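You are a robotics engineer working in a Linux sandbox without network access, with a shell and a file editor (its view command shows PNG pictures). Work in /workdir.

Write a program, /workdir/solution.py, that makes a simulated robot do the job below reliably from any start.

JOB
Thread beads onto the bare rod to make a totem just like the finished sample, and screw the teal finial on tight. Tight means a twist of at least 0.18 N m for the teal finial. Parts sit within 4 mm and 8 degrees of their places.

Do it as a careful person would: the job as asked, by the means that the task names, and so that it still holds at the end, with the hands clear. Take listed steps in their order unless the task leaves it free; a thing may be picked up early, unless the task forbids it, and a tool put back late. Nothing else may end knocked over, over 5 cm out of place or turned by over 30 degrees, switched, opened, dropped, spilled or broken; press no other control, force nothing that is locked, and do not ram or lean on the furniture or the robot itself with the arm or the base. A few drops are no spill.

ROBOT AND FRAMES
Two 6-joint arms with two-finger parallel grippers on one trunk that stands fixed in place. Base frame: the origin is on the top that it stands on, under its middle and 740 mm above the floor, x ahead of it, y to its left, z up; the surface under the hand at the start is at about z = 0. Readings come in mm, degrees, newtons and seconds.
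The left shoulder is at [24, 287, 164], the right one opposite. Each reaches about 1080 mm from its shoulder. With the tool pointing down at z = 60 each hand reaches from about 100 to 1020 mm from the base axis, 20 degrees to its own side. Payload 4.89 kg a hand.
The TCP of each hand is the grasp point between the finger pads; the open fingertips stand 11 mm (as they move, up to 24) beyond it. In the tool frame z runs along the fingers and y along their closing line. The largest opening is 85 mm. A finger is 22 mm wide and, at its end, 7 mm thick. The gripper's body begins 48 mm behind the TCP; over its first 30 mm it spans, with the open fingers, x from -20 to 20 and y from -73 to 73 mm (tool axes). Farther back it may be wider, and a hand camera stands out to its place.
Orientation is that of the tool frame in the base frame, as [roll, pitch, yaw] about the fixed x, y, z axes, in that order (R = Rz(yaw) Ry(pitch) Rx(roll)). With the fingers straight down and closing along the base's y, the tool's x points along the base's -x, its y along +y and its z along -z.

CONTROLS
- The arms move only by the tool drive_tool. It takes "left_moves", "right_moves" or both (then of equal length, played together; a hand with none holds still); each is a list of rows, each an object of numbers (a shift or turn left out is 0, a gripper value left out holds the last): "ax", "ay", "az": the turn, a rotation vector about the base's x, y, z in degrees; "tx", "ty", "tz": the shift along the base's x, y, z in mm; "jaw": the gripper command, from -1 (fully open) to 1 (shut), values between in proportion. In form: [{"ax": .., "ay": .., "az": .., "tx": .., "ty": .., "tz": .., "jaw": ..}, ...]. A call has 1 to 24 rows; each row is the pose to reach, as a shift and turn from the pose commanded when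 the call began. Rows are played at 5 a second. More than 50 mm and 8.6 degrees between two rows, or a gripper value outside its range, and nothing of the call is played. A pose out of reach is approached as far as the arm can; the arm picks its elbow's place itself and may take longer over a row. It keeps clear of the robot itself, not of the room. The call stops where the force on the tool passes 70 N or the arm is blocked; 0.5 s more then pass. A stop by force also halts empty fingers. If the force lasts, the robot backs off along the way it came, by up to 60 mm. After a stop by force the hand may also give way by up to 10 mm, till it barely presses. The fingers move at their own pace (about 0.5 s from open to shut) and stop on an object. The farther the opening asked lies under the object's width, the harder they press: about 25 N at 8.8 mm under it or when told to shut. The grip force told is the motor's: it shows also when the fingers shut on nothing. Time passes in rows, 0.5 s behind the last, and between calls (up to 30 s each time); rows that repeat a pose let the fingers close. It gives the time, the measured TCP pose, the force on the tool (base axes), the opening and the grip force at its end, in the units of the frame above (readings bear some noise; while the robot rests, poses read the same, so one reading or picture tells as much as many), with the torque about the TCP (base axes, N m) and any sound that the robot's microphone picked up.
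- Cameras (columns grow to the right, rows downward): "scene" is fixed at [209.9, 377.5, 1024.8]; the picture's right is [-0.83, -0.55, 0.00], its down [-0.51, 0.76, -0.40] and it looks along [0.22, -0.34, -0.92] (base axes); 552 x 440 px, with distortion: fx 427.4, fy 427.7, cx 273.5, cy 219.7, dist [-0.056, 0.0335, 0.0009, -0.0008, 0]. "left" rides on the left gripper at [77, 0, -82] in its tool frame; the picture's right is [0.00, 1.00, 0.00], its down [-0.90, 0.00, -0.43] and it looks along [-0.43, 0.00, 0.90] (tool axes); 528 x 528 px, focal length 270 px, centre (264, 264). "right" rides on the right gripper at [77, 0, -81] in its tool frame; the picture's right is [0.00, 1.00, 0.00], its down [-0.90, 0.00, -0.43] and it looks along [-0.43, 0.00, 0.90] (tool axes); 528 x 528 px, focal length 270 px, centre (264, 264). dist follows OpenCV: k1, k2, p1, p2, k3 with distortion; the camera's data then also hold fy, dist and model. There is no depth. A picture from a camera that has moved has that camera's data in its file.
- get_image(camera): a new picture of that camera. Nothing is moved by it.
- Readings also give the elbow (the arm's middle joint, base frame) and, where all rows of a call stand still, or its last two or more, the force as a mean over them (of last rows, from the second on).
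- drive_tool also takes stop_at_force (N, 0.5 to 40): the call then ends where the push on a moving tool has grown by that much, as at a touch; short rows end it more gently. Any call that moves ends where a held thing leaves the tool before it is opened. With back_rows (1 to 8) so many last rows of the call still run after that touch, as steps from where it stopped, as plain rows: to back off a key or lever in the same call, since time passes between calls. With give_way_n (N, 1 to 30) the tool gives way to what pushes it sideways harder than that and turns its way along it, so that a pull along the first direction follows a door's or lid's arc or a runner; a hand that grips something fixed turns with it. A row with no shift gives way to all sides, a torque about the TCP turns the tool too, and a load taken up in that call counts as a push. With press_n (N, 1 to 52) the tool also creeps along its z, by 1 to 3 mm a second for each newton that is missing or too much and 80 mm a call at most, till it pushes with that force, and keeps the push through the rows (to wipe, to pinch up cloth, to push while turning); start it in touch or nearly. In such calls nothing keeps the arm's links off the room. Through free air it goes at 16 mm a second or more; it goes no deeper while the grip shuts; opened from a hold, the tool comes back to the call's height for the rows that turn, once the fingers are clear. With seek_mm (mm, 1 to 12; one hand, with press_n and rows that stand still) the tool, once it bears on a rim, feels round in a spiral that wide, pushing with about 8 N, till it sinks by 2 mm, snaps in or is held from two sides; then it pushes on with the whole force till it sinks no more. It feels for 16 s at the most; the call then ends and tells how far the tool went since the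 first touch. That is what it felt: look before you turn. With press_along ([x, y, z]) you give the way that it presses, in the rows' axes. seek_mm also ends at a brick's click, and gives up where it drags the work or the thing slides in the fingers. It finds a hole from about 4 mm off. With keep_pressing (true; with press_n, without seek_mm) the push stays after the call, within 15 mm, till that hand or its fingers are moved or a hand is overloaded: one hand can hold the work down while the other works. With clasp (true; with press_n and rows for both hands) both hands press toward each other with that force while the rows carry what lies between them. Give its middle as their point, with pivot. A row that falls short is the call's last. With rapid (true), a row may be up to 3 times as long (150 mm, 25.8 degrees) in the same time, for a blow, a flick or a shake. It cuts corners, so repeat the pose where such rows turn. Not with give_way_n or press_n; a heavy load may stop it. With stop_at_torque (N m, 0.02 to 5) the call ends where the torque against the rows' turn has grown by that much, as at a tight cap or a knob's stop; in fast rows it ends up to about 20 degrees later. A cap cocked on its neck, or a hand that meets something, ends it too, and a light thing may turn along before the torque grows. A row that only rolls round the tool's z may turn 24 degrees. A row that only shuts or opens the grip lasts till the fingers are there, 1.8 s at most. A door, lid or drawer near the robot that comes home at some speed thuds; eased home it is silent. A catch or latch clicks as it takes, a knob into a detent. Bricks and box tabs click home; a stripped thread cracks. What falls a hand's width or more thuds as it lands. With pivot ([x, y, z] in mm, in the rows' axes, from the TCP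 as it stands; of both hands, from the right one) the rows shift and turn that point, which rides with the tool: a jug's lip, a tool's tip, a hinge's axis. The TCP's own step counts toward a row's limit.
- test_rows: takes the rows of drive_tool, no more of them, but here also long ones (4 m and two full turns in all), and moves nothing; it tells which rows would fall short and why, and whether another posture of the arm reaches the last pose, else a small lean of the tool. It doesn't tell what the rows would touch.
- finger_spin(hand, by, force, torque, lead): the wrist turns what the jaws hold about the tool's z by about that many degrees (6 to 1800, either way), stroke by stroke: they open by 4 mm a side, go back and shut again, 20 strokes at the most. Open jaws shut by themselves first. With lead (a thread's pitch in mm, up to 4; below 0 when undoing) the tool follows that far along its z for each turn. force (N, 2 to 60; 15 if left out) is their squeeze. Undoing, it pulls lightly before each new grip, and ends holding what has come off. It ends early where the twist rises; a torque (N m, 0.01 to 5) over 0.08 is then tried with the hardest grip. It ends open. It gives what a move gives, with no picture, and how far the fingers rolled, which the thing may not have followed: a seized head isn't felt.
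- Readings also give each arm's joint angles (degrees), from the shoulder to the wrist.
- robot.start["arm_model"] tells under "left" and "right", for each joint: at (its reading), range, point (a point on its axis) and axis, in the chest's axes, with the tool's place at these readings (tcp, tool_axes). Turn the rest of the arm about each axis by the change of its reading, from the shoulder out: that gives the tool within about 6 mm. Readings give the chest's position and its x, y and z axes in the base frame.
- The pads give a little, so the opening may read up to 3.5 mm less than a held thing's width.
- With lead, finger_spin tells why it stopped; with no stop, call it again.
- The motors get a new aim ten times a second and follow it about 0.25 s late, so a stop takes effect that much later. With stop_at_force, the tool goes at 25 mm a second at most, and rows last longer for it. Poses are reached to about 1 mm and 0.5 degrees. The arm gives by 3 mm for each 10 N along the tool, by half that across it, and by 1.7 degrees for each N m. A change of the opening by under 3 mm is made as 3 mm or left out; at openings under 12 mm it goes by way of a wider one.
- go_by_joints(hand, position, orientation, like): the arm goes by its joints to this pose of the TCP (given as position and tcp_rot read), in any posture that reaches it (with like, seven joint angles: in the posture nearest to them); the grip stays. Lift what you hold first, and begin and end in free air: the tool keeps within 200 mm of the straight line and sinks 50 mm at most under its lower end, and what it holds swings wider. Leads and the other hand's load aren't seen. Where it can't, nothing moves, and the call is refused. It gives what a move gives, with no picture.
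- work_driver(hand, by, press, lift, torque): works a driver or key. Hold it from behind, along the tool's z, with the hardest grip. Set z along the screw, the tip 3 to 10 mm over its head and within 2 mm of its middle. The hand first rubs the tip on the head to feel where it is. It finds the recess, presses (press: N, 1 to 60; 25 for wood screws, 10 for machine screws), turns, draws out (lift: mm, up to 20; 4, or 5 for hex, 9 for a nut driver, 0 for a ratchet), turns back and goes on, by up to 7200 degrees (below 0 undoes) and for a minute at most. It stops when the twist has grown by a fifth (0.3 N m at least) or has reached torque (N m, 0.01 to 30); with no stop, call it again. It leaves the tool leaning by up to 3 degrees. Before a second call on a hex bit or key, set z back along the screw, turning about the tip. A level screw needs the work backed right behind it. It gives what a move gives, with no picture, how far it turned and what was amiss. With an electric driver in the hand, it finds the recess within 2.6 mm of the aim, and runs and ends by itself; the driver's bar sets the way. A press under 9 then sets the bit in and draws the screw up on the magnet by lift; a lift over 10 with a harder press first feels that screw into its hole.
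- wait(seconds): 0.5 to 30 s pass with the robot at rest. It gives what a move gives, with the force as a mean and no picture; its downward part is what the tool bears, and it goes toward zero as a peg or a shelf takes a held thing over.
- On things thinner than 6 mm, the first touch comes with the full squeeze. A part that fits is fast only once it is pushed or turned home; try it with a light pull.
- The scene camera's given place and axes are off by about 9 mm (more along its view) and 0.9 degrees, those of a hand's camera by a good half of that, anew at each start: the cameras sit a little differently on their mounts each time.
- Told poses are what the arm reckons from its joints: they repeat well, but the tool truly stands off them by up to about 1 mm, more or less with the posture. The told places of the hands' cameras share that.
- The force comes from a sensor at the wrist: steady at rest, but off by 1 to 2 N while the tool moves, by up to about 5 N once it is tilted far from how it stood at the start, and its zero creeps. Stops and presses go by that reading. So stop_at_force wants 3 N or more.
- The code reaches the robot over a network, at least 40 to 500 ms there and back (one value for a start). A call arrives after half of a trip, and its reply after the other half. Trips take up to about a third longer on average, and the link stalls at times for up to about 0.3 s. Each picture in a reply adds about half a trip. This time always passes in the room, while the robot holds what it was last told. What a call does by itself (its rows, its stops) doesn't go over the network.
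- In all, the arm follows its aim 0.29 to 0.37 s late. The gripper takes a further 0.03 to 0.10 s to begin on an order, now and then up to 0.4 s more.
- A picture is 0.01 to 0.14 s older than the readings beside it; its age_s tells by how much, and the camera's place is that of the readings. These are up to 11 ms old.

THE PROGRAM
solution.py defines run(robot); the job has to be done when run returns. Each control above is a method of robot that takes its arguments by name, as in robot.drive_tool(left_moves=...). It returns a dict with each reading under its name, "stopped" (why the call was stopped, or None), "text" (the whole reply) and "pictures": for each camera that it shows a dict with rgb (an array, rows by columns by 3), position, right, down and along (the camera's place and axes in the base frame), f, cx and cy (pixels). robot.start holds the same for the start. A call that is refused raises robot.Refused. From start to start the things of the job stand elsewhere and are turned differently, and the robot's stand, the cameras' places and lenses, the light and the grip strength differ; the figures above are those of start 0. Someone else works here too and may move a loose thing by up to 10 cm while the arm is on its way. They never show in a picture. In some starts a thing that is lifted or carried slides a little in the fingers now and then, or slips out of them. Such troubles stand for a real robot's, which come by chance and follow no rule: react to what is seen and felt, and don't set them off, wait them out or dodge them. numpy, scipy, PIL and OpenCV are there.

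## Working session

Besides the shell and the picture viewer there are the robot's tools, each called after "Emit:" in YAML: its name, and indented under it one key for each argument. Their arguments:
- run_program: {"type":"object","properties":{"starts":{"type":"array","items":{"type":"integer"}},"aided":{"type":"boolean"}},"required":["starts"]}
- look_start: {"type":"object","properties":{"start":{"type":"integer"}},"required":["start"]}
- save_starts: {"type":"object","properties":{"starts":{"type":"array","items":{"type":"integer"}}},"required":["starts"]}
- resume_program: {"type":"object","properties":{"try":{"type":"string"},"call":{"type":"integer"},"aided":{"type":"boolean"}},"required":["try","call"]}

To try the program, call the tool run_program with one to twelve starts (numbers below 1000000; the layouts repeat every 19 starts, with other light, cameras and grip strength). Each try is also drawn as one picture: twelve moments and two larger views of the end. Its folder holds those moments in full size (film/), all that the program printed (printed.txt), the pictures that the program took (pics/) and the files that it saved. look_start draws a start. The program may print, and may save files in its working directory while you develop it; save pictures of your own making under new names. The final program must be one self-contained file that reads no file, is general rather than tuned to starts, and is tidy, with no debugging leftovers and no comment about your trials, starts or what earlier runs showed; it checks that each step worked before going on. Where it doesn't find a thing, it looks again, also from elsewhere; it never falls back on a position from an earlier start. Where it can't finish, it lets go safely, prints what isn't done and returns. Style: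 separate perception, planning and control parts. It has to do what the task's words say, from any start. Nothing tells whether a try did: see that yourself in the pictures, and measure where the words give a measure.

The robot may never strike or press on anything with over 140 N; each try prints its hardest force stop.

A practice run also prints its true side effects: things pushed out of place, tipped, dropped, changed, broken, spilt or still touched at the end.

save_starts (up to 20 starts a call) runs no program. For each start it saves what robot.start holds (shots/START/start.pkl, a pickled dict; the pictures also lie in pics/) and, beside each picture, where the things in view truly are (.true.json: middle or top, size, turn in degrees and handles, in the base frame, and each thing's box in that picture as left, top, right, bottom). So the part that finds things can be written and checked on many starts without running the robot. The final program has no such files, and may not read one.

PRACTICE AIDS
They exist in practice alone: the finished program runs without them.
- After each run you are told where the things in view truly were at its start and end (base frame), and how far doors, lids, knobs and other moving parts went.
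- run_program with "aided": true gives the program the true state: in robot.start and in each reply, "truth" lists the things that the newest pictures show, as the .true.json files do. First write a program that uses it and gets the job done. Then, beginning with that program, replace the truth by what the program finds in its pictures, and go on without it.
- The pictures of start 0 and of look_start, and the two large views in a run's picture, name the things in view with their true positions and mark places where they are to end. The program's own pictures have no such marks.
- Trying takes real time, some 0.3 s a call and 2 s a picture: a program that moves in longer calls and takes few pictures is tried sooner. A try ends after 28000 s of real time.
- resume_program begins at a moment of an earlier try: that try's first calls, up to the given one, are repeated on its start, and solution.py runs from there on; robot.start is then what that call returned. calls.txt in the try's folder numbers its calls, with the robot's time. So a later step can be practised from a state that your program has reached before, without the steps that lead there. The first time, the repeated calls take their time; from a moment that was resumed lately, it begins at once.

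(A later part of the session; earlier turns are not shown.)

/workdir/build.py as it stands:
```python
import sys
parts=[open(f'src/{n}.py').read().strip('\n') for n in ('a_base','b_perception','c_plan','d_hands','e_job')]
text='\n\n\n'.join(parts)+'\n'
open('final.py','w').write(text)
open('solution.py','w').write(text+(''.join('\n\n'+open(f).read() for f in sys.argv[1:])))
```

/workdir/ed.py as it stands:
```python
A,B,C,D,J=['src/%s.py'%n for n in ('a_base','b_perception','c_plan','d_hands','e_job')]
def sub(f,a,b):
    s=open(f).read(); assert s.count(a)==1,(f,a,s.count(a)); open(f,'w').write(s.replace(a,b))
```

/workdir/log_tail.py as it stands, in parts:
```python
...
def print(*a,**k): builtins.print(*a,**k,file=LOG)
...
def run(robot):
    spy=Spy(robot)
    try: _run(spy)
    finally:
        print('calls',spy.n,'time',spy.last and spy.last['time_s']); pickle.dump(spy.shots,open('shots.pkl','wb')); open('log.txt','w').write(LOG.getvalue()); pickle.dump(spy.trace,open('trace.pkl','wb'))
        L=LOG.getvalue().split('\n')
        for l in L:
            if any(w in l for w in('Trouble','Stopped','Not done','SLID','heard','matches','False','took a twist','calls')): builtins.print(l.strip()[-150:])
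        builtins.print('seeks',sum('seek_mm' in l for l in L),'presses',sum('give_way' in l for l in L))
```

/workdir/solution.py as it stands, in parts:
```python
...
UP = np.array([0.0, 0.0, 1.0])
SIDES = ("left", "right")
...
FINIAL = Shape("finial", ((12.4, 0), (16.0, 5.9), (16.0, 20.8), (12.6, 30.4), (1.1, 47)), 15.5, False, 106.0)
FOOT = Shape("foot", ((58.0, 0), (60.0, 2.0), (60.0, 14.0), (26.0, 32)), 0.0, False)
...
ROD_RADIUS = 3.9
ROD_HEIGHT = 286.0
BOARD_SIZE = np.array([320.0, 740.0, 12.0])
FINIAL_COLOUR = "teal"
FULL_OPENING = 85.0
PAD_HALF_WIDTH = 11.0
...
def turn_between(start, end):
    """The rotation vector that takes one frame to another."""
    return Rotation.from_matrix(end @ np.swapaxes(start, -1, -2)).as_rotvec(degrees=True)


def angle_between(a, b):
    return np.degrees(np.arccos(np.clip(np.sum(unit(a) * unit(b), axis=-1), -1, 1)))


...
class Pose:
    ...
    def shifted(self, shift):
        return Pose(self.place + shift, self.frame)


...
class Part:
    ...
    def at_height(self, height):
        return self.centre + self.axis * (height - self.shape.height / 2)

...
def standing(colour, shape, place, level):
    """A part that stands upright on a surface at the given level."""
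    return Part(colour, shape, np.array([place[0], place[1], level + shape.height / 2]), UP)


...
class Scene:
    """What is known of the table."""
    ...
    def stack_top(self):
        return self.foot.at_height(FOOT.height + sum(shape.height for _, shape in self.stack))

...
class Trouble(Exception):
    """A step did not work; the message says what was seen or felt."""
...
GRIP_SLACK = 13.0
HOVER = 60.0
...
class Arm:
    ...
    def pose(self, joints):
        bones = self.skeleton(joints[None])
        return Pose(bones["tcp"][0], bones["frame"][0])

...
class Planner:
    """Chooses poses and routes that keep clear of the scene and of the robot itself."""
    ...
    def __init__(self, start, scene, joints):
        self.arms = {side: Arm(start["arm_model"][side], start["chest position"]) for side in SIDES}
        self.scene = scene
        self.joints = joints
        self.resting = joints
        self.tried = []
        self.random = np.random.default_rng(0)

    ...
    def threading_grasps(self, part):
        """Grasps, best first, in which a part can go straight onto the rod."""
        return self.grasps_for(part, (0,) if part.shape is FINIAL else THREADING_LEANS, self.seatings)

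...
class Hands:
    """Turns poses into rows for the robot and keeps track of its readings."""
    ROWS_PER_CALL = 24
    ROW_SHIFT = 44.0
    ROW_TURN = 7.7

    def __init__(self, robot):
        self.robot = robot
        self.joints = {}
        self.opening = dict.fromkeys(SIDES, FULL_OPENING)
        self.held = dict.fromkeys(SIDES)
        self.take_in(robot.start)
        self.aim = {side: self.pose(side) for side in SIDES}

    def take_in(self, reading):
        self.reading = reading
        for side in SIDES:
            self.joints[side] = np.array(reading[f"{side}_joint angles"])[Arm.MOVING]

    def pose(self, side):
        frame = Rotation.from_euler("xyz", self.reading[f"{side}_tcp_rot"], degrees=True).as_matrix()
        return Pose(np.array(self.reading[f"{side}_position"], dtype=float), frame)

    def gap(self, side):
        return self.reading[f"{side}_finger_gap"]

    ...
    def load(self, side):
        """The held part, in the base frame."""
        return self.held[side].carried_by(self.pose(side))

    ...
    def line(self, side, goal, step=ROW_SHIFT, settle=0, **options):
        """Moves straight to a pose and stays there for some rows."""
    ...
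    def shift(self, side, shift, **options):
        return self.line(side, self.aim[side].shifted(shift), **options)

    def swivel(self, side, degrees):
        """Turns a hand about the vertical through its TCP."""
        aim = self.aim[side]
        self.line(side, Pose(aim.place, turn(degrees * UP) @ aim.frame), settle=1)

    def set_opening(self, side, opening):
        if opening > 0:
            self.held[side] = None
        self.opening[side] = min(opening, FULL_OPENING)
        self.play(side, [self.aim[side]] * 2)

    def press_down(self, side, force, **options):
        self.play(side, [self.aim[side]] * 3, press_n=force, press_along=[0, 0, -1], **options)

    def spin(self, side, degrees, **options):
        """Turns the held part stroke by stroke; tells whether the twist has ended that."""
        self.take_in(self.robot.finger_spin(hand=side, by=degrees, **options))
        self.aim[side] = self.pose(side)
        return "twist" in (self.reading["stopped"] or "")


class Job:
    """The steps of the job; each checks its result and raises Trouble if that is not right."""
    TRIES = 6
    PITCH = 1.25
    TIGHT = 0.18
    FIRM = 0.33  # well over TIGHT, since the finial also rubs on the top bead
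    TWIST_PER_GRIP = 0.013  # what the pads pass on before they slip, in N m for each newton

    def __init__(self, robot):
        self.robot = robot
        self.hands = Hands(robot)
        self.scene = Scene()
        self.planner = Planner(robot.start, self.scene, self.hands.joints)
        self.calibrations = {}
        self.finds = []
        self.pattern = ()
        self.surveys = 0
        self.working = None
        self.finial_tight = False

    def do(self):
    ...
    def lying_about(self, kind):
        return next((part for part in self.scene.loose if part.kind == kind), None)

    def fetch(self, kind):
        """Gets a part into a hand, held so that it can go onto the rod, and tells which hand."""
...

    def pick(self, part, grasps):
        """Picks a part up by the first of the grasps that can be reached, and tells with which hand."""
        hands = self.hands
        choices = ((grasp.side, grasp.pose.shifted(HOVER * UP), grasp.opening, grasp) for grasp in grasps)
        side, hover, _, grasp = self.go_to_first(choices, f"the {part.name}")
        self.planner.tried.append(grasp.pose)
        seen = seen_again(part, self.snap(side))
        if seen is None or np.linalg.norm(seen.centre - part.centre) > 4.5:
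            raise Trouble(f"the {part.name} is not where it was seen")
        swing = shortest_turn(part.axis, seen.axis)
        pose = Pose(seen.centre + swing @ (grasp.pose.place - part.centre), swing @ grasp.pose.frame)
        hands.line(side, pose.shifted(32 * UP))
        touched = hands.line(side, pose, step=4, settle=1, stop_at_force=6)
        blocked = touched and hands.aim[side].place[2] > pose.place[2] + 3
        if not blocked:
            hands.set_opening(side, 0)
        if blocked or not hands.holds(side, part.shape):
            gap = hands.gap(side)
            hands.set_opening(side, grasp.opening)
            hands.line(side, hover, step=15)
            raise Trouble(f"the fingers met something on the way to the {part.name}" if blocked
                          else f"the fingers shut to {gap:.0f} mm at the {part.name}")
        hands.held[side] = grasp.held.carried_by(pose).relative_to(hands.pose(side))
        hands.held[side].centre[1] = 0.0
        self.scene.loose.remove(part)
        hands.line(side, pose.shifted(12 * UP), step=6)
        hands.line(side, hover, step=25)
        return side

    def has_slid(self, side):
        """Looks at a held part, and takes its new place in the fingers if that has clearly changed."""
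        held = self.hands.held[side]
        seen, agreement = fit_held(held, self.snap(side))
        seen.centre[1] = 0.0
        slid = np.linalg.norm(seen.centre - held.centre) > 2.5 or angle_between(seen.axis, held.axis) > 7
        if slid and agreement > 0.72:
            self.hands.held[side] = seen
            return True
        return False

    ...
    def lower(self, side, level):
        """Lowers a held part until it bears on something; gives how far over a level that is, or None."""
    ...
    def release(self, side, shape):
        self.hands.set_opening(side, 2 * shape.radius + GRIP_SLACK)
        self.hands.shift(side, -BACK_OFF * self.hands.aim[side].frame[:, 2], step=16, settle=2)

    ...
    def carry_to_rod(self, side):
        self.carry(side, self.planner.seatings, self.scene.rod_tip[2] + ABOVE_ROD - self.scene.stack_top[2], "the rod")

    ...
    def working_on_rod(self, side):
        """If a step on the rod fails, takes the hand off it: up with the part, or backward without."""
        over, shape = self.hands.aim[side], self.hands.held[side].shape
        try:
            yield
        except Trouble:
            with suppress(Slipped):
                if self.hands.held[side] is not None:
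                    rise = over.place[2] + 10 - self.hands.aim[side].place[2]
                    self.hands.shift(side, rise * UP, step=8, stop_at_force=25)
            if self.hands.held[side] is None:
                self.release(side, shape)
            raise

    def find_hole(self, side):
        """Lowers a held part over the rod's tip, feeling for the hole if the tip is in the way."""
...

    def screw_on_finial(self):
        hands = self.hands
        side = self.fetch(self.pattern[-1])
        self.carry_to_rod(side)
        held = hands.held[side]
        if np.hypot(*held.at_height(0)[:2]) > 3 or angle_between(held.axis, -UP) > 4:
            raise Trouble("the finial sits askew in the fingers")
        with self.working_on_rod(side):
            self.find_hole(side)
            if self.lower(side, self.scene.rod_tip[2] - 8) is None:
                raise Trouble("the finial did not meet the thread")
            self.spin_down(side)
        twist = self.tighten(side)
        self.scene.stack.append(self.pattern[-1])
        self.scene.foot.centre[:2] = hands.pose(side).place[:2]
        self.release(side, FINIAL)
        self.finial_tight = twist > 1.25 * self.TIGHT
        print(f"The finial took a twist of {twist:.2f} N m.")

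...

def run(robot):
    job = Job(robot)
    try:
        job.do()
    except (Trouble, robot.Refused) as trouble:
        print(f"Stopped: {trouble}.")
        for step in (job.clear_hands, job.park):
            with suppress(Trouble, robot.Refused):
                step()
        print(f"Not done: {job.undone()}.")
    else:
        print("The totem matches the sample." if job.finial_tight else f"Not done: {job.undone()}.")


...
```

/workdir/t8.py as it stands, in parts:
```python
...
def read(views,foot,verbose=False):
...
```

```bash
cd /workdir && cp -r src tmp/src_bak1 && python - <<'E'
from ed import *
s=open(J).read()
a=s.index("    def screw_on_finial(self):"); b=s.index("def run(robot):")
new='''    # ---- the finial

    def screw_on_finial(self):
        side = self.start_finial() if self.lying_about(self.pattern[-1]) else self.regain_finial()
        try:
            self.spin_down(side)
            twist = self.tighten(side)
        finally:
            self.scene.foot.centre[:2] = self.hands.pose(side).place[:2]
            self.release(side, FINIAL)
        self.scene.stack.append(self.pattern[-1])
        self.finial_tight = twist > 1.25 * self.TIGHT
        print(f"The finial took a twist of {twist:.2f} N m.")

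    def start_finial(self):
        """Sets the finial onto the start of its thread, and tells which hand holds it there."""
        side = self.fetch(self.pattern[-1])
        self.carry_to_rod(side)
        held = self.hands.held[side]
        if np.hypot(*held.at_height(0)[:2]) > 3 or angle_between(held.axis, -UP) > 4:
            raise Trouble("the finial sits askew in the fingers")
        with self.working_on_rod(side):
            self.find_hole(side)
            if self.lower(side, self.scene.stack_top[2] + THREAD_LENGTH) is None:
                raise Trouble("the finial did not meet the thread")
        self.finial_travel = 0.0
        return side

    def regain_finial(self):
        """Looks on the rod for a finial that is not on the table, grips it there and tells with which hand."""
        level = self.scene.stack_top[2] + max(THREAD_LENGTH - self.finial_travel, 0)
        finial = standing(*self.pattern[-1], self.scene.foot.centre, level)
        self.scene.loose.append(finial)
        side = self.grip(finial, self.planner.threading_grasps(finial))
        self.lower(side, level)
        return side

    def spin_down(self, side):
        """Runs the finial down its thread until it bears on the top bead; if it binds early, starts it anew."""
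        for _ in range(10):
            stiff, turned = self.hands.spin(side, 720, force=20, torque=1.2 * self.TIGHT, lead=THREAD_PITCH)
            self.finial_travel += turned / 360 * THREAD_PITCH
            if stiff and self.finial_travel > 0.6 * THREAD_LENGTH:
                return
            if self.finial_travel > 1.3 * THREAD_LENGTH:
                break
            if stiff:
                self.hands.spin(side, -180 - 360 * self.finial_travel / THREAD_PITCH, force=30, lead=-THREAD_PITCH)
                self.hands.press_down(side, 4)
                self.finial_travel = 0.0
        self.finial_travel = 0.0
        raise Trouble("the finial did not run down its thread")

    def tighten(self, side):
        """Turns the finial on in small steps until it is hard on its seat; gives the greatest twist that it held."""
        hands, best = self.hands, 0.0
        for height in self.TIGHTENING_HEIGHTS:
            hands.set_opening(side, 2 * FINIAL.radius + GRIP_SLACK)
            unwound = self.planner.arms[side].pose(hands.joints[side] * [1, 1, 1, 1, 1, 0])
            hands.shift(side, (self.scene.stack_top[2] + height - hands.aim[side].place[2]) * UP)
            hands.swivel(side, turn_between(hands.aim[side].frame, unwound.frame)[2])
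            zero = np.mean([hands.twist(side), hands.twist(side)])
            hands.squeeze(side, 30.0)
            goal = np.clip(self.TWIST_PER_GRIP * hands.grip(side), 1.4 * self.TIGHT, self.FIRM)
            for _ in range(28):
                hands.swivel(side, -5.0)
                best = max(best, abs(hands.twist(side) - zero))
                if best > goal:
                    return best
                if hands.pose(side).place[2] > hands.aim[side].place[2] + 3.8:
                    break
        return best


'''
open(J,'w').write(s[:a]+new+s[b:])
sub(J,"    PITCH = 1.25\n","")
sub(J,"for each newton\n","for each newton\n    TIGHTENING_HEIGHTS = (32.0, 36.0, 37.0, 36.0)  # of the TCP over the stack; the pads' tips pass on the most\n")
sub(J,"        self.finial_tight = False\n","        self.finial_travel = 0.0\n        self.finial_tight = False\n")
sub(A,"ROD_HEIGHT = 286.0\n","ROD_HEIGHT = 286.0\nTHREAD_PITCH = 1.25\nTHREAD_LENGTH = 7.5\n")
# pick -> grip + lift
sub(J,'''    def pick(self, part, grasps):
        """Picks a part up by the first of the grasps that can be reached, and tells with which hand."""
        hands = self.hands
''','''    def pick(self, part, grasps):
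        """Grips a part and lifts it; tells with which hand."""
        side = self.grip(part, grasps)
        self.hands.shift(side, 12 * UP, step=6)
        self.hands.shift(side, (HOVER - 12) * UP, step=25)
        return side

    def grip(self, part, grasps):
        """Grips a part by the first of the grasps that can be reached; tells with which hand."""
        hands = self.hands
''')
sub(J,'''        hands.line(side, pose.shifted(12 * UP), step=6)
        hands.line(side, hover, step=25)
        return side
''','''        return side
''')
sub(J,"        if slid and agreement > 0.72:","        if slid and agreement > (0.85 if held.shape is FINIAL else 0.72):")
sub(J,'''        """If a step on the rod fails, takes the hand off it: up with the part, or backward without."""
        over, shape = self.hands.aim[side], self.hands.held[side].shape
        try:
            yield
        except Trouble:
            with suppress(Slipped):
                if self.hands.held[side] is not None:
                    rise = over.place[2] + 10 - self.hands.aim[side].place[2]
                    self.hands.shift(side, rise * UP, step=8, stop_at_force=25)
            if self.hands.held[side] is None:
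                self.release(side, shape)
            raise
''','''        """If a step on the rod fails, takes the hand off it: up with the part if that comes, else without."""
        hands = self.hands
        over, shape = hands.aim[side], hands.held[side].shape
        try:
            yield
        except Trouble:
            rise, taken_off = over.place[2] + 10 - hands.aim[side].place[2], False
            with suppress(Slipped):
                taken_off = hands.held[side] is not None and not hands.shift(side, rise * UP, step=2, stop_at_force=10)
            if not taken_off:
                self.release(side, shape)
            raise
''')
sub(D,'''        """Turns the held part stroke by stroke; tells whether the twist has ended that."""
        self.take_in(self.robot.finger_spin(hand=side, by=degrees, **options))
        self.aim[side] = self.pose(side)
        return "twist" in (self.reading["stopped"] or "")''','''        """Turns what is between the fingers stroke by stroke; tells whether the twist rose, and how far it went."""
        self.take_in(self.robot.finger_spin(hand=side, by=degrees, **options))
        self.aim[side], self.held[side] = self.pose(side), None
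        return "twist" in (self.reading["stopped"] or ""), self.reading["fingers rolled"]''')
sub(D,'''    def press_down(''','''    def squeeze(self, side, force):
        """Shuts the fingers on something, and eases them to about a force if they press harder."""
        self.set_opening(side, 0)
        if self.grip(side) > 1.1 * force:
            self.set_opening(side, self.gap(side) - self.FULL_SQUEEZE * force / self.grip(side))

    def press_down(''')
sub(D,"    ROW_TURN = 7.7\n","    ROW_TURN = 7.7\n    FULL_SQUEEZE = 8.8  # how far under a part's width the opening has to be for the hardest grip\n")
E
cat > fin_tail7.py <<'E'
def run(robot):
    job=Job.__new__(Job); job.robot=robot; H=job.hands=Hands(robot); job.scene=Scene()
    h=min(SIDES,key=lambda s:H.pose(s).place[2]); H.opening[h]=45
    import pickle
    job.planner=Planner(START,job.scene,H.joints)
    job.scene.foot=standing('brown',FOOT,H.pose(h).place,12+239.0)
    _t=Hands.twist
    def twist(s,side):
        r=_t(s,side); print('%.2f/%.0fN/%.0f'%(r,s.grip(side),s.pose(side).place[2]),end=' '); return r
    Hands.twist=twist
    print('->',job.tighten(h)); job.release(h,FINIAL)
E
python - <<'E'
import pickle,glob
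f=sorted(glob.glob('/workdir/shots/*/start.pkl'))[0]; s=pickle.load(open(f,'rb'))
open('/workdir/fin_tail7.py','a').write('START='+repr({'arm_model':s['arm_model'],'chest position':s['chest position']})+'\n')
E
python build.py fin_tail7.py && python -c "
import runpy; runpy.run_path('solution.py')"
```

```text
(no output)
```

Emit:
resume_program:
  try: "016_start56"
  call: 277
  aided: true

```text
start 56: the program ran to its end; ended at 806 s after 69 calls; force stops 0; side effects: none; picture: runs/021_start56/film.png
truly, at the start (base frame, mm): totem foot middle [262.0, 88.0, 155.0], turned 172.0 degrees; blue disc bead middle [434.0, 237.0, 20.0], turned 86.0 degrees; white ring bead middle [465.0, -148.0, 19.0], turned 70.0 degrees; red drum bead middle [145.0, -93.0, 15.0], turned 101.0 degrees; green cone bead middle [153.0, -262.0, 20.0], turned -68.0 degrees; yellow ball bead middle [268.0, 305.0, 26.0], turned -13.0 degrees; white disc bead middle [284.0, -96.0, 20.0], turned -159.0 degrees; black ring bead middle [447.0, 84.0, 19.0], turned 98.0 degrees; green drum bead middle [449.0, -20.0, 24.0], turned 56.0 degrees; orange cone bead middle [325.0, 240.0, 24.0], turned -90.0 degrees; blue ball bead middle [136.0, -18.0, 14.0], turned -155.0 degrees; yellow disc bead middle [389.0, 152.0, 20.0], turned -90.0 degrees; red ring bead middle [457.0, -235.0, 19.0], turned -134.0 degrees; teal finial middle [356.0, -149.0, 26.0], turned -81.0 degrees; finished sample totem middle [579.0, -108.0, 177.0], turned -91.0 degrees; bead board middle [325.0, 25.0, 6.0], turned -90.0 degrees
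truly, at the end (base frame, mm): totem foot middle [262.0, 88.0, 155.0], turned 171.0 degrees; blue disc bead middle [262.0, 89.0, 51.0], turned 55.0 degrees; white ring bead middle [263.0, 89.0, 66.0], turned 149.0 degrees; red drum bead middle [262.0, 89.0, 85.0], turned 151.0 degrees; green cone bead middle [263.0, 89.0, 109.0], turned 162.0 degrees; yellow ball bead middle [262.0, 88.0, 135.0], turned 64.0 degrees; white disc bead middle [263.0, 89.0, 156.0], turned -174.0 degrees; black ring bead middle [263.0, 88.0, 170.0], turned 125.0 degrees; orange cone bead middle [262.0, 89.0, 213.0], turned -104.0 degrees; yellow disc bead middle [263.0, 88.0, 261.0], turned -94.0 degrees; red ring bead middle [263.0, 88.0, 275.0], turned -88.0 degrees; teal finial middle [262.0, 88.0, 306.0], turned -121.0 degrees; bead board middle [325.0, 25.0, 6.0], turned -90.0 degrees; green ball bead middle [225.0, 240.0, 26.0], turned -90.0 degrees
-0.00/0N/316 -0.01/0N/316 0.13/41N/316 0.11/41N/316 0.12/41N/316 0.12/41N/316 0.14/41N/316 0.14/41N/316 0.15/41N/316 0.16/41N/316 0.14/42N/315 0.16/40N/315 0.17/41N/315 0.18/40N/315 0.21/41N/315 0.51/41N/315 -> 0.515
```

Emit:
resume_program:
  try: "016_start41"
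  call: 351
  aided: true

```text
start 41: the program ran to its end; ended at 1520 s after 382 calls; force stops 0; side effects: none; picture: runs/022_start41/film.png
truly, at the start (base frame, mm): totem foot middle [321.0, 3.0, 155.0], turned -8.0 degrees; blue disc bead middle [465.0, 209.0, 20.0], turned 87.0 degrees; white ring bead middle [493.0, 139.0, 19.0], turned -96.0 degrees; red drum bead middle [224.0, 115.0, 24.0], turned -4.0 degrees; green cone bead middle [225.0, -304.0, 24.0], turned -74.0 degrees; yellow ball bead middle [454.0, 445.0, 14.0], turned 99.0 degrees; white disc bead middle [359.0, -138.0, 20.0], turned -31.0 degrees; black ring bead middle [476.0, 51.0, 19.0], turned -49.0 degrees; green drum bead middle [449.0, -174.0, 24.0], turned -69.0 degrees; orange cone bead middle [371.0, 234.0, 24.0], turned -89.0 degrees; blue ball bead middle [200.0, -112.0, 14.0], turned 20.0 degrees; yellow disc bead middle [373.0, 144.0, 20.0], turned -89.0 degrees; red ring bead middle [327.0, -304.0, 19.0], turned 164.0 degrees; teal finial middle [498.0, -33.0, 26.0], turned 26.0 degrees; finished sample totem middle [647.0, -142.0, 177.0], turned -80.0 degrees; blue drum bead middle [281.0, -198.0, 24.0], turned -89.0 degrees
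truly, at the end (base frame, mm): totem foot middle [322.0, 3.0, 155.0], turned -14.0 degrees; blue disc bead middle [321.0, 3.0, 51.0], turned 57.0 degrees; white ring bead middle [323.0, 3.0, 66.0], turned -29.0 degrees; red drum bead middle [323.0, 3.0, 85.0], turned 7.0 degrees; green cone bead middle [322.0, 4.0, 109.0], turned -164.0 degrees; yellow ball bead middle [323.0, 3.0, 135.0], turned 176.0 degrees; white disc bead middle [323.0, 4.0, 156.0], turned -34.0 degrees; black ring bead middle [322.0, 4.0, 170.0], turned -71.0 degrees; orange cone bead middle [322.0, 3.0, 213.0], turned -121.0 degrees; yellow disc bead middle [322.0, 3.0, 261.0], turned -113.0 degrees; red ring bead middle [322.0, 3.0, 275.0], turned -38.0 degrees; teal finial middle [322.0, 3.0, 306.0], turned 141.0 degrees; bead board middle [376.0, 19.0, 6.0], turned -89.0 degrees; blue drum bead middle [281.0, -198.0, 24.0], turned -89.0 degrees; green ball bead middle [271.0, 232.0, 26.0], turned -89.0 degrees
0.01/0N/314 0.01/0N/314 0.12/22N/315 0.15/22N/314 0.14/23N/314 0.13/23N/314 0.12/23N/314 0.16/23N/314 0.14/23N/314 0.15/23N/314 0.16/23N/314 0.16/23N/314 0.11/23N/314 0.15/22N/314 0.12/23N/314 0.08/23N/314 0.09/23N/314 0.11/23N/314 0.17/23N/314 0.18/23N/314 0.16/22N/314 0.14/23N/314 0.15/22N/315 0.05/23N/315 0.12/23N/315 0.09/22N/315 0.14/23N/315 0.15/23N/315 0.15/23N/315 0.15/23N/315 0.01/0N/319 0.00/0N/319 0.10/22N/319 0.11/23N/318 0.10/23N/318 0.10/23N/318 0.13/23N/318 0.15/23N/318 0.13/22N/318 0.12/23N/318 0.06/23N/318 0.09/23N/318 0.13/22N/318 0.10/23N/318 0.12/23N/318 0.15/23N/318 0.21/22N/318 0.25/23N/318 0.15/23N/318 0.12/23N/318 0.17/23N/318 0.14/23N/318 0.21/23N/318 0.27/23N/318 0.30/24N/318 0.15/23N/318 0.16/23N/318 0.13/23N/319 0.20/23N/320 0.26/23N/320 0.04/0N/319 0.03/0N/319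 0.23/21N/321 0.26/21N/321 0.26/21N/322 0.22/20N/322 0.26/20N/322 0.29/20N/322 0.18/19N/323 0.24/19N/323 0.27/19N/323 0.26/19N/323 0.19/19N/323 0.27/19N/323 0.28/18N/323 0.21/18N/323 0.22/18N/323 0.27/18N/323 0.27/18N/323 0.18/19N/323 0.26/18N/323 0.26/18N/323 0.24/18N/323 0.15/18N/323 0.29/18N/323 0.27/18N/323 0.21/18N/323 0.24/18N/323 0.28/18N/323 0.25/19N/323 0.02/0N/318 0.01/0N/318 0.27/23N/318 -> 0.2916666666666667
```

```bash
cd /workdir && python - <<'E'
from ed import *
sub(D,'''        """Shuts the fingers on something, and eases them to about a force if they press harder."""
        self.set_opening(side, 0)
        if self.grip(side) > 1.1 * force:
            self.set_opening(side, self.gap(side) - self.FULL_SQUEEZE * force / self.grip(side))
''','''        """Shuts the fingers on something; if they press harder than a force, grips anew with about that force."""
        self.set_opening(side, 0)
        width, share = self.gap(side), force / max(self.grip(side), 1.0)
        if share < 0.9:
            self.set_opening(side, width + GRIP_SLACK)
            self.set_opening(side, max(width - share * self.FULL_SQUEEZE, 0))
''')
sub(J,"    FIRM = 0.33  # well over TIGHT, since the finial also rubs on the top bead\n","")
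sub(J,"0.013  # what the pads pass on before they slip, in N m for each newton","0.011  # what the pads surely pass on before they slip, in N m for each newton")
sub(J,"(32.0, 36.0, 37.0, 36.0)","(33.0, 37.5, 37.5)")
sub(J,"goal = np.clip(self.TWIST_PER_GRIP * hands.grip(side), 1.4 * self.TIGHT, self.FIRM)","goal = max(self.TWIST_PER_GRIP * hands.grip(side), 1.4 * self.TIGHT)")
E
sed -i "s/pickle.dump(spy.shots,open('shots.pkl','wb')); /pickle.dump(spy.shots,gzip.open('shots.pkl.gz','wb',1)); /; s/^import pickle,/import gzip,pickle,/" log_tail.py; cat t16.py | head -20; python build.py log_tail.py && python -c "
import runpy; runpy.run_path('solution.py')"
```

```text
import numpy as np; np.set_printoptions(suppress=True,linewidth=200,precision=2)
import pickle,sys
exec(open('final.py').read())
SH={s.name:s for s in BEAD_SHAPES+(FINIAL,)}
def view_of(s):
    h=s['cam']; L=s['last']
    return View(s['reply']['pictures'][h],Pose(np.array(L[h+'_position'],float),Rotation.from_euler('xyz',L[h+'_tcp_rot'],degrees=True).as_matrix()),L[h+'_finger_gap'])
def load(run):
    S=pickle.load(open(run+'/shots.pkl','rb')); V=[view_of(s) for s in S]
    first=[i for i,s in enumerate(S) if s['tag']=='survey'][:14]
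    cal={h:calibrate([V[i] for i in first if S[i]['cam']==h]) for h in SIDES}
    for s,v in zip(S,V): s['view']=v.correct(cal[s['cam']])
    return S
def crop(v,c,parts=(),half=45,size=360):
    p=v.project(np.asarray(c,float)); r=half*v.scale(np.asarray(c,float)); k=size/(2*r)
    M=np.array([[k,0,size/2-k*p[0]],[0,k,size/2-k*p[1]]])
    im=cv2.warpAffine(np.clip(v.rgb,0,255).astype(np.uint8),M,(size,size),flags=cv2.INTER_CUBIC)
    for q,col in zip(parts,((0,255,0),(255,0,255),(0,255,255))):
        if q is None: continue
        px=silhouette(v,q)[0]@M[:,:2].T+M[:,2]
```

Emit:
run_program:
  starts: [42,44,50,51,53,54,55,43,47]
  aided: true

```text
start 42: the program ran to its end; ended at 818 s after 353 calls; force stops 0; side effects: none; picture: runs/023_start42/film.png
truly, at the start (base frame, mm): totem foot middle [365.0, 75.0, 155.0], turned -90.0 degrees; blue disc bead middle [507.0, 261.0, 20.0], turned -63.0 degrees; white ring bead middle [486.0, 11.0, 19.0], turned -164.0 degrees; red drum bead middle [269.0, 29.0, 24.0], turned -178.0 degrees; green cone bead middle [172.0, -261.0, 12.0], turned 154.0 degrees; yellow ball bead middle [496.0, 377.0, 26.0], turned 34.0 degrees; white disc bead middle [378.0, -52.0, 20.0], turned -90.0 degrees; black ring bead middle [468.0, 188.0, 19.0], turned 101.0 degrees; green drum bead middle [458.0, -77.0, 24.0], turned -35.0 degrees; orange cone bead middle [365.0, 290.0, 24.0], turned -90.0 degrees; blue ball bead middle [299.0, -31.0, 26.0], turned -63.0 degrees; yellow disc bead middle [339.0, 204.0, 20.0], turned 149.0 degrees; red ring bead middle [503.0, -198.0, 19.0], turned -94.0 degrees; teal finial middle [365.0, -140.0, 36.0], turned 90.0 degrees; finished sample totem middle [635.0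, -122.0, 177.0], turned -67.0 degrees; blue drum bead middle [265.0, -140.0, 24.0], turned -90.0 degrees
truly, at the end (base frame, mm): totem foot middle [365.0, 75.0, 155.0], turned -91.0 degrees; blue disc bead middle [366.0, 75.0, 51.0], turned -94.0 degrees; white ring bead middle [365.0, 76.0, 66.0], turned -166.0 degrees; red drum bead middle [364.0, 75.0, 85.0], turned 150.0 degrees; green cone bead middle [364.0, 75.0, 109.0], turned 20.0 degrees; yellow ball bead middle [365.0, 75.0, 135.0], turned -9.0 degrees; white disc bead middle [364.0, 75.0, 156.0], turned -74.0 degrees; black ring bead middle [364.0, 75.0, 170.0], turned 86.0 degrees; green drum bead middle [364.0, 75.0, 189.0], turned -29.0 degrees; orange cone bead middle [364.0, 75.0, 213.0], turned -105.0 degrees; blue ball bead middle [364.0, 75.0, 239.0], turned -58.0 degrees; yellow disc bead middle [364.0, 75.0, 261.0], turned 135.0 degrees; red ring bead middle [364.0, 75.0, 275.0], turned -89.0 degrees; teal finial middle [365.0, 75.0, 306.0], turned 159.0 degrees
in hand: diff [1.2, 0.0, -1.5] 9 deg agree 0.92 SLID | prior err [-0.4, 0.6, 0.6] fit err [1.2, -0.3, 1.0] tilt 0
-0.00 -0.00 0.12 0.12 0.12 0.12 0.13 0.15 0.13 0.16 0.17 0.17 0.17 0.18 0.18 0.21 0.52 The finial took a twist of 0.52 N m.
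The totem matches the sample.
calls 353 time 818.3
seeks 1 presses 2

start 44: the program ran to its end; ended at 1223 s after 542 calls; force stops 0; side effects: none; picture: runs/023_start44/film.png
truly, at the start (base frame, mm): totem foot middle [375.0, 25.0, 155.0], turned -90.0 degrees; blue disc bead middle [507.0, 232.0, 20.0], turned -141.0 degrees; white ring bead middle [476.0, -80.0, 19.0], turned 22.0 degrees; red drum bead middle [248.0, -126.0, 24.0], turned 115.0 degrees; green cone bead middle [249.0, -258.0, 24.0], turned 77.0 degrees; yellow ball bead middle [465.0, 329.0, 26.0], turned -173.0 degrees; white disc bead middle [487.0, 72.0, 20.0], turned 140.0 degrees; black ring bead middle [475.0, 150.0, 19.0], turned -90.0 degrees; green drum bead middle [520.0, -167.0, 24.0], turned -133.0 degrees; orange cone bead middle [392.0, 243.0, 24.0], turned 89.0 degrees; blue ball bead middle [191.0, -151.0, 14.0], turned 102.0 degrees; yellow disc bead middle [364.0, 163.0, 20.0], turned 123.0 degrees; red ring bead middle [385.0, -375.0, 7.0], turned -2.0 degrees; teal finial middle [383.0, -75.0, 26.0], turned -98.0 degrees; finished sample totem middle [646.0, -142.0, 177.0], turned -81.0 degrees; bead board middle [375.0, 25.0, 6.0], turned -90.0 degrees
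truly, at the end (base frame, mm): totem foot middle [375.0, 25.0, 155.0], turned -93.0 degrees; blue disc bead middle [375.0, 25.0, 51.0], turned 136.0 degrees; white ring bead middle [375.0, 26.0, 66.0], turned -33.0 degrees; red drum bead middle [375.0, 26.0, 85.0], turned 78.0 degrees; green cone bead middle [374.0, 26.0, 109.0], turned -102.0 degrees; yellow ball bead middle [375.0, 26.0, 135.0], turned 139.0 degrees; white disc bead middle [376.0, 26.0, 156.0], turned 120.0 degrees; black ring bead middle [375.0, 26.0, 170.0], turned -120.0 degrees; green drum bead middle [374.0, 25.0, 189.0], turned -93.0 degrees; orange cone bead middle [375.0, 25.0, 213.0], turned 60.0 degrees; blue ball bead middle [374.0, 26.0, 239.0], turned 52.0 degrees; yellow disc bead middle [375.0, 26.0, 261.0], turned 102.0 degrees; red ring bead middle [374.0, 26.0, 275.0], turned 167.0 degrees; teal finial middle [375.0, 25.0, 306.0], turned 36.0 degrees
.09 0.06 0.09 0.10 0.09 0.10 0.10 0.03 0.02 0.12 0.14 0.15 0.27 0.20 0.22 0.26 0.23 0.12 0.20 0.26 0.19 0.16 0.23 The finial took a twist of 0.24 N m.
The totem matches the sample.
calls 542 time 1223.1
seeks 0 presses 0

start 50: the program ran to its end; ended at 890 s after 416 calls; force stops 0; side effects: none; picture: runs/023_start50/film.png
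truly, at the start (base frame, mm): totem foot middle [324.0, 122.0, 155.0], turned -169.0 degrees; blue disc bead middle [406.0, 321.0, 20.0], turned -126.0 degrees; white ring bead middle [467.0, 163.0, 19.0], turned 178.0 degrees; red drum bead middle [155.0, 161.0, 12.0], turned -120.0 degrees; green cone bead middle [181.0, -110.0, 24.0], turned 0.0 degrees; yellow ball bead middle [283.0, 434.0, 26.0], turned 120.0 degrees; white disc bead middle [457.0, 9.0, 20.0], turned -20.0 degrees; black ring bead middle [468.0, 244.0, 19.0], turned -176.0 degrees; green drum bead middle [390.0, -30.0, 24.0], turned 166.0 degrees; orange cone bead middle [322.0, 326.0, 24.0], turned -163.0 degrees; blue ball bead middle [195.0, 68.0, 26.0], turned -146.0 degrees; yellow disc bead middle [320.0, 7.0, 20.0], turned 80.0 degrees; red ring bead middle [466.0, -174.0, 19.0], turned -43.0 degrees; teal finial middle [339.0, -85.0, 36.0], turned 90.0 degrees; finished sample totem middle [599.0, -67.0, 177.0], turned -83.0 degrees; blue drum bead middle [239.0, -85.0, 24.0], turned -90.0 degrees
truly, at the end (base frame, mm): totem foot middle [323.0, 123.0, 155.0], turned -171.0 degrees; blue disc bead middle [324.0, 124.0, 51.0], turned -138.0 degrees; white ring bead middle [323.0, 124.0, 66.0], turned 166.0 degrees; red drum bead middle [323.0, 124.0, 85.0], turned -103.0 degrees; green cone bead middle [322.0, 123.0, 109.0], turned -25.0 degrees; yellow ball bead middle [323.0, 124.0, 135.0], turned -162.0 degrees; white disc bead middle [322.0, 123.0, 156.0], turned -66.0 degrees; black ring bead middle [323.0, 124.0, 170.0], turned 156.0 degrees; green drum bead middle [324.0, 124.0, 189.0], turned 170.0 degrees; orange cone bead middle [323.0, 123.0, 213.0], turned 160.0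 degrees; blue ball bead middle [323.0, 122.0, 239.0], turned 166.0 degrees; yellow disc bead middle [322.0, 123.0, 261.0], turned 93.0 degrees; red ring bead middle [323.0, 122.0, 275.0], turned -11.0 degrees; teal finial middle [323.0, 123.0, 306.0], turned 10.0 degrees
.16 0.16 0.14 0.17 0.17 0.19 0.17 0.14 0.15 0.15 0.13 0.13 0.10 0.14 0.20 0.15 0.17 0.14 0.10 0.12 0.01 0.01 0.31 The finial took a twist of 0.30 N m.
The totem matches the sample.
calls 416 time 890.2
seeks 0 presses 2

start 51: the program ran to its end; ended at 1036 s after 544 calls; force stops 0; side effects: none; picture: runs/023_start51/film.png
truly, at the start (base frame, mm): totem foot middle [345.0, 70.0, 155.0], turned -15.0 degrees; blue disc bead middle [475.0, 290.0, 20.0], turned -90.0 degrees; white ring bead middle [453.0, -30.0, 19.0], turned -95.0 degrees; red drum bead middle [185.0, 137.0, 12.0], turned -13.0 degrees; green cone bead middle [239.0, -228.0, 24.0], turned -168.0 degrees; yellow ball bead middle [327.0, 436.0, 26.0], turned -156.0 degrees; white disc bead middle [375.0, -50.0, 20.0], turned -90.0 degrees; black ring bead middle [448.0, 217.0, 19.0], turned -131.0 degrees; green drum bead middle [486.0, -130.0, 24.0], turned -40.0 degrees; orange cone bead middle [366.0, 250.0, 24.0], turned 85.0 degrees; blue ball bead middle [287.0, -83.0, 26.0], turned -144.0 degrees; yellow disc bead middle [478.0, 52.0, 20.0], turned -107.0 degrees; red ring bead middle [416.0, -266.0, 19.0], turned 2.0 degrees; teal finial middle [380.0, -118.0, 26.0], turned 3.0 degrees; finished sample totem middle [647.0, -59.0, 177.0], turned -85.0 degrees; green ball bead middle [275.0, 290.0, 26.0], turned -90.0 degrees
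truly, at the end (base frame, mm): totem foot middle [346.0, 70.0, 155.0], turned -18.0 degrees; blue disc bead middle [346.0, 69.0, 51.0], turned -124.0 degrees; white ring bead middle [345.0, 69.0, 66.0], turned -120.0 degrees; red drum bead middle [346.0, 70.0, 85.0], turned 0.0 degrees; green cone bead middle [345.0, 69.0, 109.0], turned -137.0 degrees; yellow ball bead middle [345.0, 69.0, 135.0], turned -76.0 degrees; white disc bead middle [346.0, 70.0, 156.0], turned -121.0 degrees; black ring bead middle [346.0, 70.0, 170.0], turned -164.0 degrees; green drum bead middle [346.0, 70.0, 189.0], turned -11.0 degrees; orange cone bead middle [345.0, 70.0, 213.0], turned 63.0 degrees; blue ball bead middle [344.0, 70.0, 239.0], turned -136.0 degrees; yellow disc bead middle [345.0, 69.0, 261.0], turned -120.0 degrees; red ring bead middle [346.0, 69.0, 275.0], turned 28.0 degrees; teal finial middle [346.0, 70.0, 306.0], turned -126.0 degrees
in hand: diff [-1.0, 0.0, 2.3] 1 deg agree 1.00 SLID | prior err [0.6, -0.6, 0.3] fit err [-1.4, 0.5, -0.9] tilt 0
4 0.14 0.11 0.13 0.12 0.11 0.11 0.14 0.13 0.12 0.12 0.14 0.13 0.11 0.14 0.13 -0.01 -0.01 0.10 0.11 0.12 0.12 0.30 The finial took a twist of 0.31 N m.
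The totem matches the sample.
calls 544 time 1035.8
seeks 0 presses 0

start 53: the program ran to its end; ended at 988 s after 376 calls; force stops 0; side effects: none; picture: runs/023_start53/film.png
truly, at the start (base frame, mm): totem foot middle [375.0, 125.0, 155.0], turned -90.0 degrees; blue disc bead middle [475.0, 340.0, 20.0], turned -90.0 degrees; white ring bead middle [327.0, -68.0, 19.0], turned -88.0 degrees; red drum bead middle [188.0, -23.0, 12.0], turned -76.0 degrees; green cone bead middle [204.0, -102.0, 20.0], turned 115.0 degrees; yellow ball bead middle [384.0, 380.0, 26.0], turned -78.0 degrees; white disc bead middle [418.0, -2.0, 20.0], turned 84.0 degrees; black ring bead middle [496.0, 275.0, 19.0], turned 75.0 degrees; green drum bead middle [492.0, -56.0, 24.0], turned 170.0 degrees; orange cone bead middle [509.0, 103.0, 24.0], turned 62.0 degrees; blue ball bead middle [181.0, 185.0, 14.0], turned -126.0 degrees; yellow disc bead middle [348.0, 286.0, 20.0], turned 31.0 degrees; red ring bead middle [434.0, -209.0, 19.0], turned 46.0 degrees; teal finial middle [310.0, -8.0, 26.0], turned 167.0 degrees; finished sample totem middle [642.0, -81.0, 177.0], turned -91.0 degrees; blue drum bead middle [275.0, -90.0, 24.0], turned -90.0 degrees
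truly, at the end (base frame, mm): totem foot middle [375.0, 125.0, 155.0], turned -91.0 degrees; blue disc bead middle [375.0, 126.0, 51.0], turned -121.0 degrees; white ring bead middle [375.0, 126.0, 66.0], turned -90.0 degrees; red drum bead middle [375.0, 126.0, 85.0], turned -50.0 degrees; green cone bead middle [375.0, 126.0, 109.0], turned 23.0 degrees; yellow ball bead middle [375.0, 126.0, 135.0], turned -112.0 degrees; white disc bead middle [375.0, 126.0, 156.0], turned 99.0 degrees; black ring bead middle [374.0, 125.0, 170.0], turned 50.0 degrees; green drum bead middle [375.0, 125.0, 189.0], turned -126.0 degrees; orange cone bead middle [375.0, 126.0, 213.0], turned 66.0 degrees; blue ball bead middle [375.0, 126.0, 239.0], turned -102.0 degrees; yellow disc bead middle [375.0, 126.0, 261.0], turned 15.0 degrees; red ring bead middle [375.0, 125.0, 275.0], turned 29.0 degrees; teal finial middle [375.0, 125.0, 306.0], turned -39.0 degrees
-0.00 0.00 0.10 0.09 0.11 0.11 0.11 0.11 0.11 0.11 0.13 0.13 0.13 0.16 0.16 0.11 0.15 0.16 0.18 0.34 The finial took a twist of 0.34 N m.
The totem matches the sample.
calls 376 time 987.7
seeks 0 presses 0

start 54: the program ran to its end; ended at 912 s after 369 calls; force stops 0; side effects: none; picture: runs/023_start54/film.png
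truly, at the start (base frame, mm): totem foot middle [367.0, 77.0, 155.0], turned -88.0 degrees; blue disc bead middle [470.0, 96.0, 20.0], turned 85.0 degrees; white ring bead middle [515.0, -125.0, 19.0], turned 134.0 degrees; red drum bead middle [220.0, 158.0, 24.0], turned 60.0 degrees; green cone bead middle [246.0, -243.0, 24.0], turned 66.0 degrees; yellow ball bead middle [378.0, 308.0, 26.0], turned 95.0 degrees; white disc bead middle [335.0, -27.0, 20.0], turned -4.0 degrees; black ring bead middle [446.0, 201.0, 19.0], turned 12.0 degrees; green drum bead middle [408.0, -109.0, 24.0], turned -46.0 degrees; orange cone bead middle [499.0, 269.0, 24.0], turned -13.0 degrees; blue ball bead middle [187.0, 24.0, 14.0], turned 62.0 degrees; yellow disc bead middle [347.0, 200.0, 20.0], turned 121.0 degrees; red ring bead middle [357.0, -197.0, 19.0], turned 46.0 degrees; teal finial middle [342.0, -111.0, 26.0], turned 52.0 degrees; finished sample totem middle [635.0, -82.0, 177.0], turned -83.0 degrees; blue drum bead middle [274.0, -141.0, 24.0], turned -88.0 degrees
truly, at the end (base frame, mm): totem foot middle [367.0, 76.0, 155.0], turned -89.0 degrees; blue disc bead middle [367.0, 76.0, 51.0], turned 83.0 degrees; white ring bead middle [367.0, 78.0, 66.0], turned -169.0 degrees; red drum bead middle [367.0, 77.0, 85.0], turned 37.0 degrees; green cone bead middle [366.0, 77.0, 109.0], turned 51.0 degrees; yellow ball bead middle [367.0, 77.0, 135.0], turned 70.0 degrees; white disc bead middle [366.0, 77.0, 156.0], turned -28.0 degrees; black ring bead middle [367.0, 77.0, 170.0], turned -13.0 degrees; green drum bead middle [366.0, 77.0, 189.0], turned -40.0 degrees; orange cone bead middle [366.0, 75.0, 213.0], turned -49.0 degrees; blue ball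 bead middle [366.0, 77.0, 239.0], turned 37.0 degrees; yellow disc bead middle [367.0, 77.0, 261.0], turned 105.0 degrees; red ring bead middle [367.0, 77.0, 275.0], turned 59.0 degrees; teal finial middle [367.0, 76.0, 306.0], turned -4.0 degrees
0.00 0.01 0.10 0.11 0.10 0.12 0.13 0.12 0.12 0.12 0.16 0.14 0.14 0.13 0.14 0.17 0.17 0.17 0.16 0.34 The finial took a twist of 0.33 N m.
The totem matches the sample.
calls 369 time 912.3
seeks 0 presses 0

start 55: the program ran to its end; ended at 1124 s after 458 calls; force stops 0; side effects: none; picture: runs/023_start55/film.png
truly, at the start (base frame, mm): totem foot middle [325.0, 25.0, 155.0], turned -90.0 degrees; blue disc bead middle [447.0, -4.0, 20.0], turned -37.0 degrees; white ring bead middle [400.0, -104.0, 19.0], turned -64.0 degrees; red drum bead middle [224.0, 73.0, 24.0], turned -91.0 degrees; green cone bead middle [259.0, -357.0, 20.0], turned 146.0 degrees; yellow ball bead middle [342.0, 366.0, 26.0], turned 93.0 degrees; white disc bead middle [423.0, 140.0, 20.0], turned 1.0 degrees; black ring bead middle [412.0, 220.0, 19.0], turned -61.0 degrees; green drum bead middle [413.0, -183.0, 24.0], turned 100.0 degrees; orange cone bead middle [295.0, 240.0, 24.0], turned -120.0 degrees; blue ball bead middle [194.0, -68.0, 26.0], turned -56.0 degrees; yellow disc bead middle [262.0, 141.0, 20.0], turned 138.0 degrees; red ring bead middle [390.0, -253.0, 19.0], turned 98.0 degrees; teal finial middle [292.0, -86.0, 26.0], turned -107.0 degrees; finished sample totem middle [589.0, -210.0, 177.0], turned -81.0 degrees; bead board middle [325.0, 25.0, 6.0], turned -90.0 degrees
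truly, at the end (base frame, mm): totem foot middle [325.0, 25.0, 155.0], turned -91.0 degrees; blue disc bead middle [325.0, 25.0, 51.0], turned -38.0 degrees; white ring bead middle [324.0, 25.0, 66.0], turned -67.0 degrees; red drum bead middle [324.0, 25.0, 85.0], turned -77.0 degrees; green cone bead middle [325.0, 26.0, 109.0], turned -11.0 degrees; yellow ball bead middle [324.0, 24.0, 135.0], turned -172.0 degrees; white disc bead middle [324.0, 25.0, 156.0], turned -25.0 degrees; black ring bead middle [325.0, 25.0, 170.0], turned -104.0 degrees; green drum bead middle [325.0, 25.0, 189.0], turned -80.0 degrees; orange cone bead middle [324.0, 25.0, 213.0], turned -115.0 degrees; blue ball bead middle [325.0, 26.0, 239.0], turned -91.0 degrees; yellow disc bead middle [324.0, 25.0, 261.0], turned 142.0 degrees; red ring bead middle [325.0, 26.0, 275.0], turned 121.0 degrees; teal finial middle [325.0, 25.0, 306.0], turned -114.0 degrees
Trouble: the red drum is not where it was seen.
_tool] {} stopped in row 6 (left hand): the held thing left the tool; the commanded pose is now the measured one ['heard: thud'] [406.9, 109.7, 245.4]
Trouble: the black ring has left the left hand.
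-0.04 -0.03 0.08 0.08 0.10 0.11 0.09 0.09 0.08 0.11 0.09 0.12 0.13 0.12 0.12 0.13 0.14 0.14 0.16 0.14 0.25 The finial took a twist of 0.28 N m.
The totem matches the sample.
calls 458 time 1123.5
seeks 0 presses 1

start 43: the program ran to its end; ended at 1025 s after 413 calls; force stops 0; side effects: none; picture: runs/023_start43/film.png
truly, at the start (base frame, mm): totem foot middle [394.0, 10.0, 155.0], turned 86.0 degrees; blue disc bead middle [498.0, 240.0, 20.0], turned 129.0 degrees; white ring bead middle [490.0, -130.0, 19.0], turned 87.0 degrees; red drum bead middle [272.0, -40.0, 24.0], turned -47.0 degrees; green cone bead middle [304.0, -281.0, 24.0], turned -92.0 degrees; yellow ball bead middle [347.0, 428.0, 19.0], turned -171.0 degrees; white disc bead middle [365.0, -100.0, 20.0], turned -89.0 degrees; black ring bead middle [459.0, 153.0, 19.0], turned -89.0 degrees; green drum bead middle [479.0, -186.0, 24.0], turned -175.0 degrees; orange cone bead middle [356.0, 240.0, 24.0], turned -89.0 degrees; blue ball bead middle [174.0, -69.0, 14.0], turned 144.0 degrees; yellow disc bead middle [348.0, 156.0, 20.0], turned 49.0 degrees; red ring bead middle [476.0, -316.0, 19.0], turned 159.0 degrees; teal finial middle [368.0, -190.0, 36.0], turned 91.0 degrees; finished sample totem middle [643.0, -202.0, 177.0], turned -81.0 degrees; bead board middle [362.0, 25.0, 6.0], turned -89.0 degrees
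truly, at the end (base frame, mm): totem foot middle [394.0, 10.0, 155.0], turned 84.0 degrees; blue disc bead middle [395.0, 10.0, 51.0], turned 46.0 degrees; white ring bead middle [395.0, 10.0, 66.0], turned 44.0 degrees; red drum bead middle [394.0, 10.0, 85.0], turned -71.0 degrees; green cone bead middle [393.0, 11.0, 109.0], turned -78.0 degrees; yellow ball bead middle [394.0, 9.0, 135.0], turned 125.0 degrees; white disc bead middle [395.0, 11.0, 156.0], turned -76.0 degrees; black ring bead middle [393.0, 11.0, 170.0], turned -105.0 degrees; green drum bead middle [395.0, 10.0, 189.0], turned -101.0 degrees; orange cone bead middle [394.0, 10.0, 213.0], turned -105.0 degrees; blue ball bead middle [394.0, 11.0, 239.0], turned 107.0 degrees; yellow disc bead middle [394.0, 10.0, 261.0], turned 32.0 degrees; red ring bead middle [394.0, 11.0, 275.0], turned -159.0 degrees; teal finial middle [394.0, 10.0, 306.0], turned 4.0 degrees
Trouble: the fingers shut to 0 mm at the green cone.
.11 0.12 0.12 0.11 0.17 0.13 0.14 0.13 0.13 0.13 0.13 0.12 0.15 0.15 0.17 0.17 0.17 0.18 0.18 0.18 0.19 0.19 0.37 The finial took a twist of 0.36 N m.
The totem matches the sample.
calls 413 time 1024.5
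seeks 0 presses 0

start 47: the program ran to its end; ended at 1185 s after 540 calls; force stops 0; side effects: none; picture: runs/023_start47/film.png
truly, at the start (base frame, mm): totem foot middle [375.0, 75.0, 155.0], turned -90.0 degrees; blue disc bead middle [505.0, 185.0, 20.0], turned -168.0 degrees; white ring bead middle [503.0, 97.0, 19.0], turned -61.0 degrees; red drum bead middle [182.0, 84.0, 12.0], turned 15.0 degrees; green cone bead middle [188.0, -141.0, 12.0], turned -42.0 degrees; yellow ball bead middle [506.0, 367.0, 26.0], turned -157.0 degrees; white disc bead middle [421.0, 196.0, 20.0], turned -9.0 degrees; black ring bead middle [515.0, 18.0, 19.0], turned -66.0 degrees; green drum bead middle [472.0, -71.0, 24.0], turned -174.0 degrees; orange cone bead middle [343.0, 294.0, 24.0], turned -171.0 degrees; blue ball bead middle [308.0, -78.0, 26.0], turned 86.0 degrees; yellow disc bead middle [340.0, 189.0, 20.0], turned 77.0 degrees; red ring bead middle [497.0, -252.0, 19.0], turned 101.0 degrees; teal finial middle [389.0, -126.0, 26.0], turned -178.0 degrees; finished sample totem middle [643.0, -78.0, 177.0], turned -75.0 degrees; blue drum bead middle [275.0, -140.0, 24.0], turned -90.0 degrees
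truly, at the end (base frame, mm): totem foot middle [375.0, 75.0, 155.0], turned -93.0 degrees; blue disc bead middle [375.0, 75.0, 51.0], turned 178.0 degrees; white ring bead middle [375.0, 75.0, 66.0], turned -66.0 degrees; red drum bead middle [375.0, 74.0, 85.0], turned 18.0 degrees; green cone bead middle [374.0, 76.0, 109.0], turned -76.0 degrees; yellow ball bead middle [374.0, 76.0, 135.0], turned 153.0 degrees; white disc bead middle [375.0, 75.0, 156.0], turned -30.0 degrees; black ring bead middle [375.0, 74.0, 170.0], turned -127.0 degrees; green drum bead middle [375.0, 76.0, 189.0], turned -165.0 degrees; orange cone bead middle [374.0, 75.0, 213.0], turned -173.0 degrees; blue ball bead middle [375.0, 75.0, 239.0], turned 100.0 degrees; yellow disc bead middle [374.0, 75.0, 261.0], turned 55.0 degrees; red ring bead middle [375.0, 75.0, 275.0], turned 138.0 degrees; teal finial middle [375.0, 75.0, 306.0], turned -120.0 degrees
.15 0.14 0.11 0.16 0.14 0.12 0.12 0.14 0.14 0.14 0.12 0.02 0.01 0.11 0.11 0.14 0.14 0.14 0.15 0.13 0.14 0.14 0.15 The finial took a twist of 0.15 N m.
Not done: the finial is not tight.
calls 540 time 1184.6
seeks 0 presses 0
```

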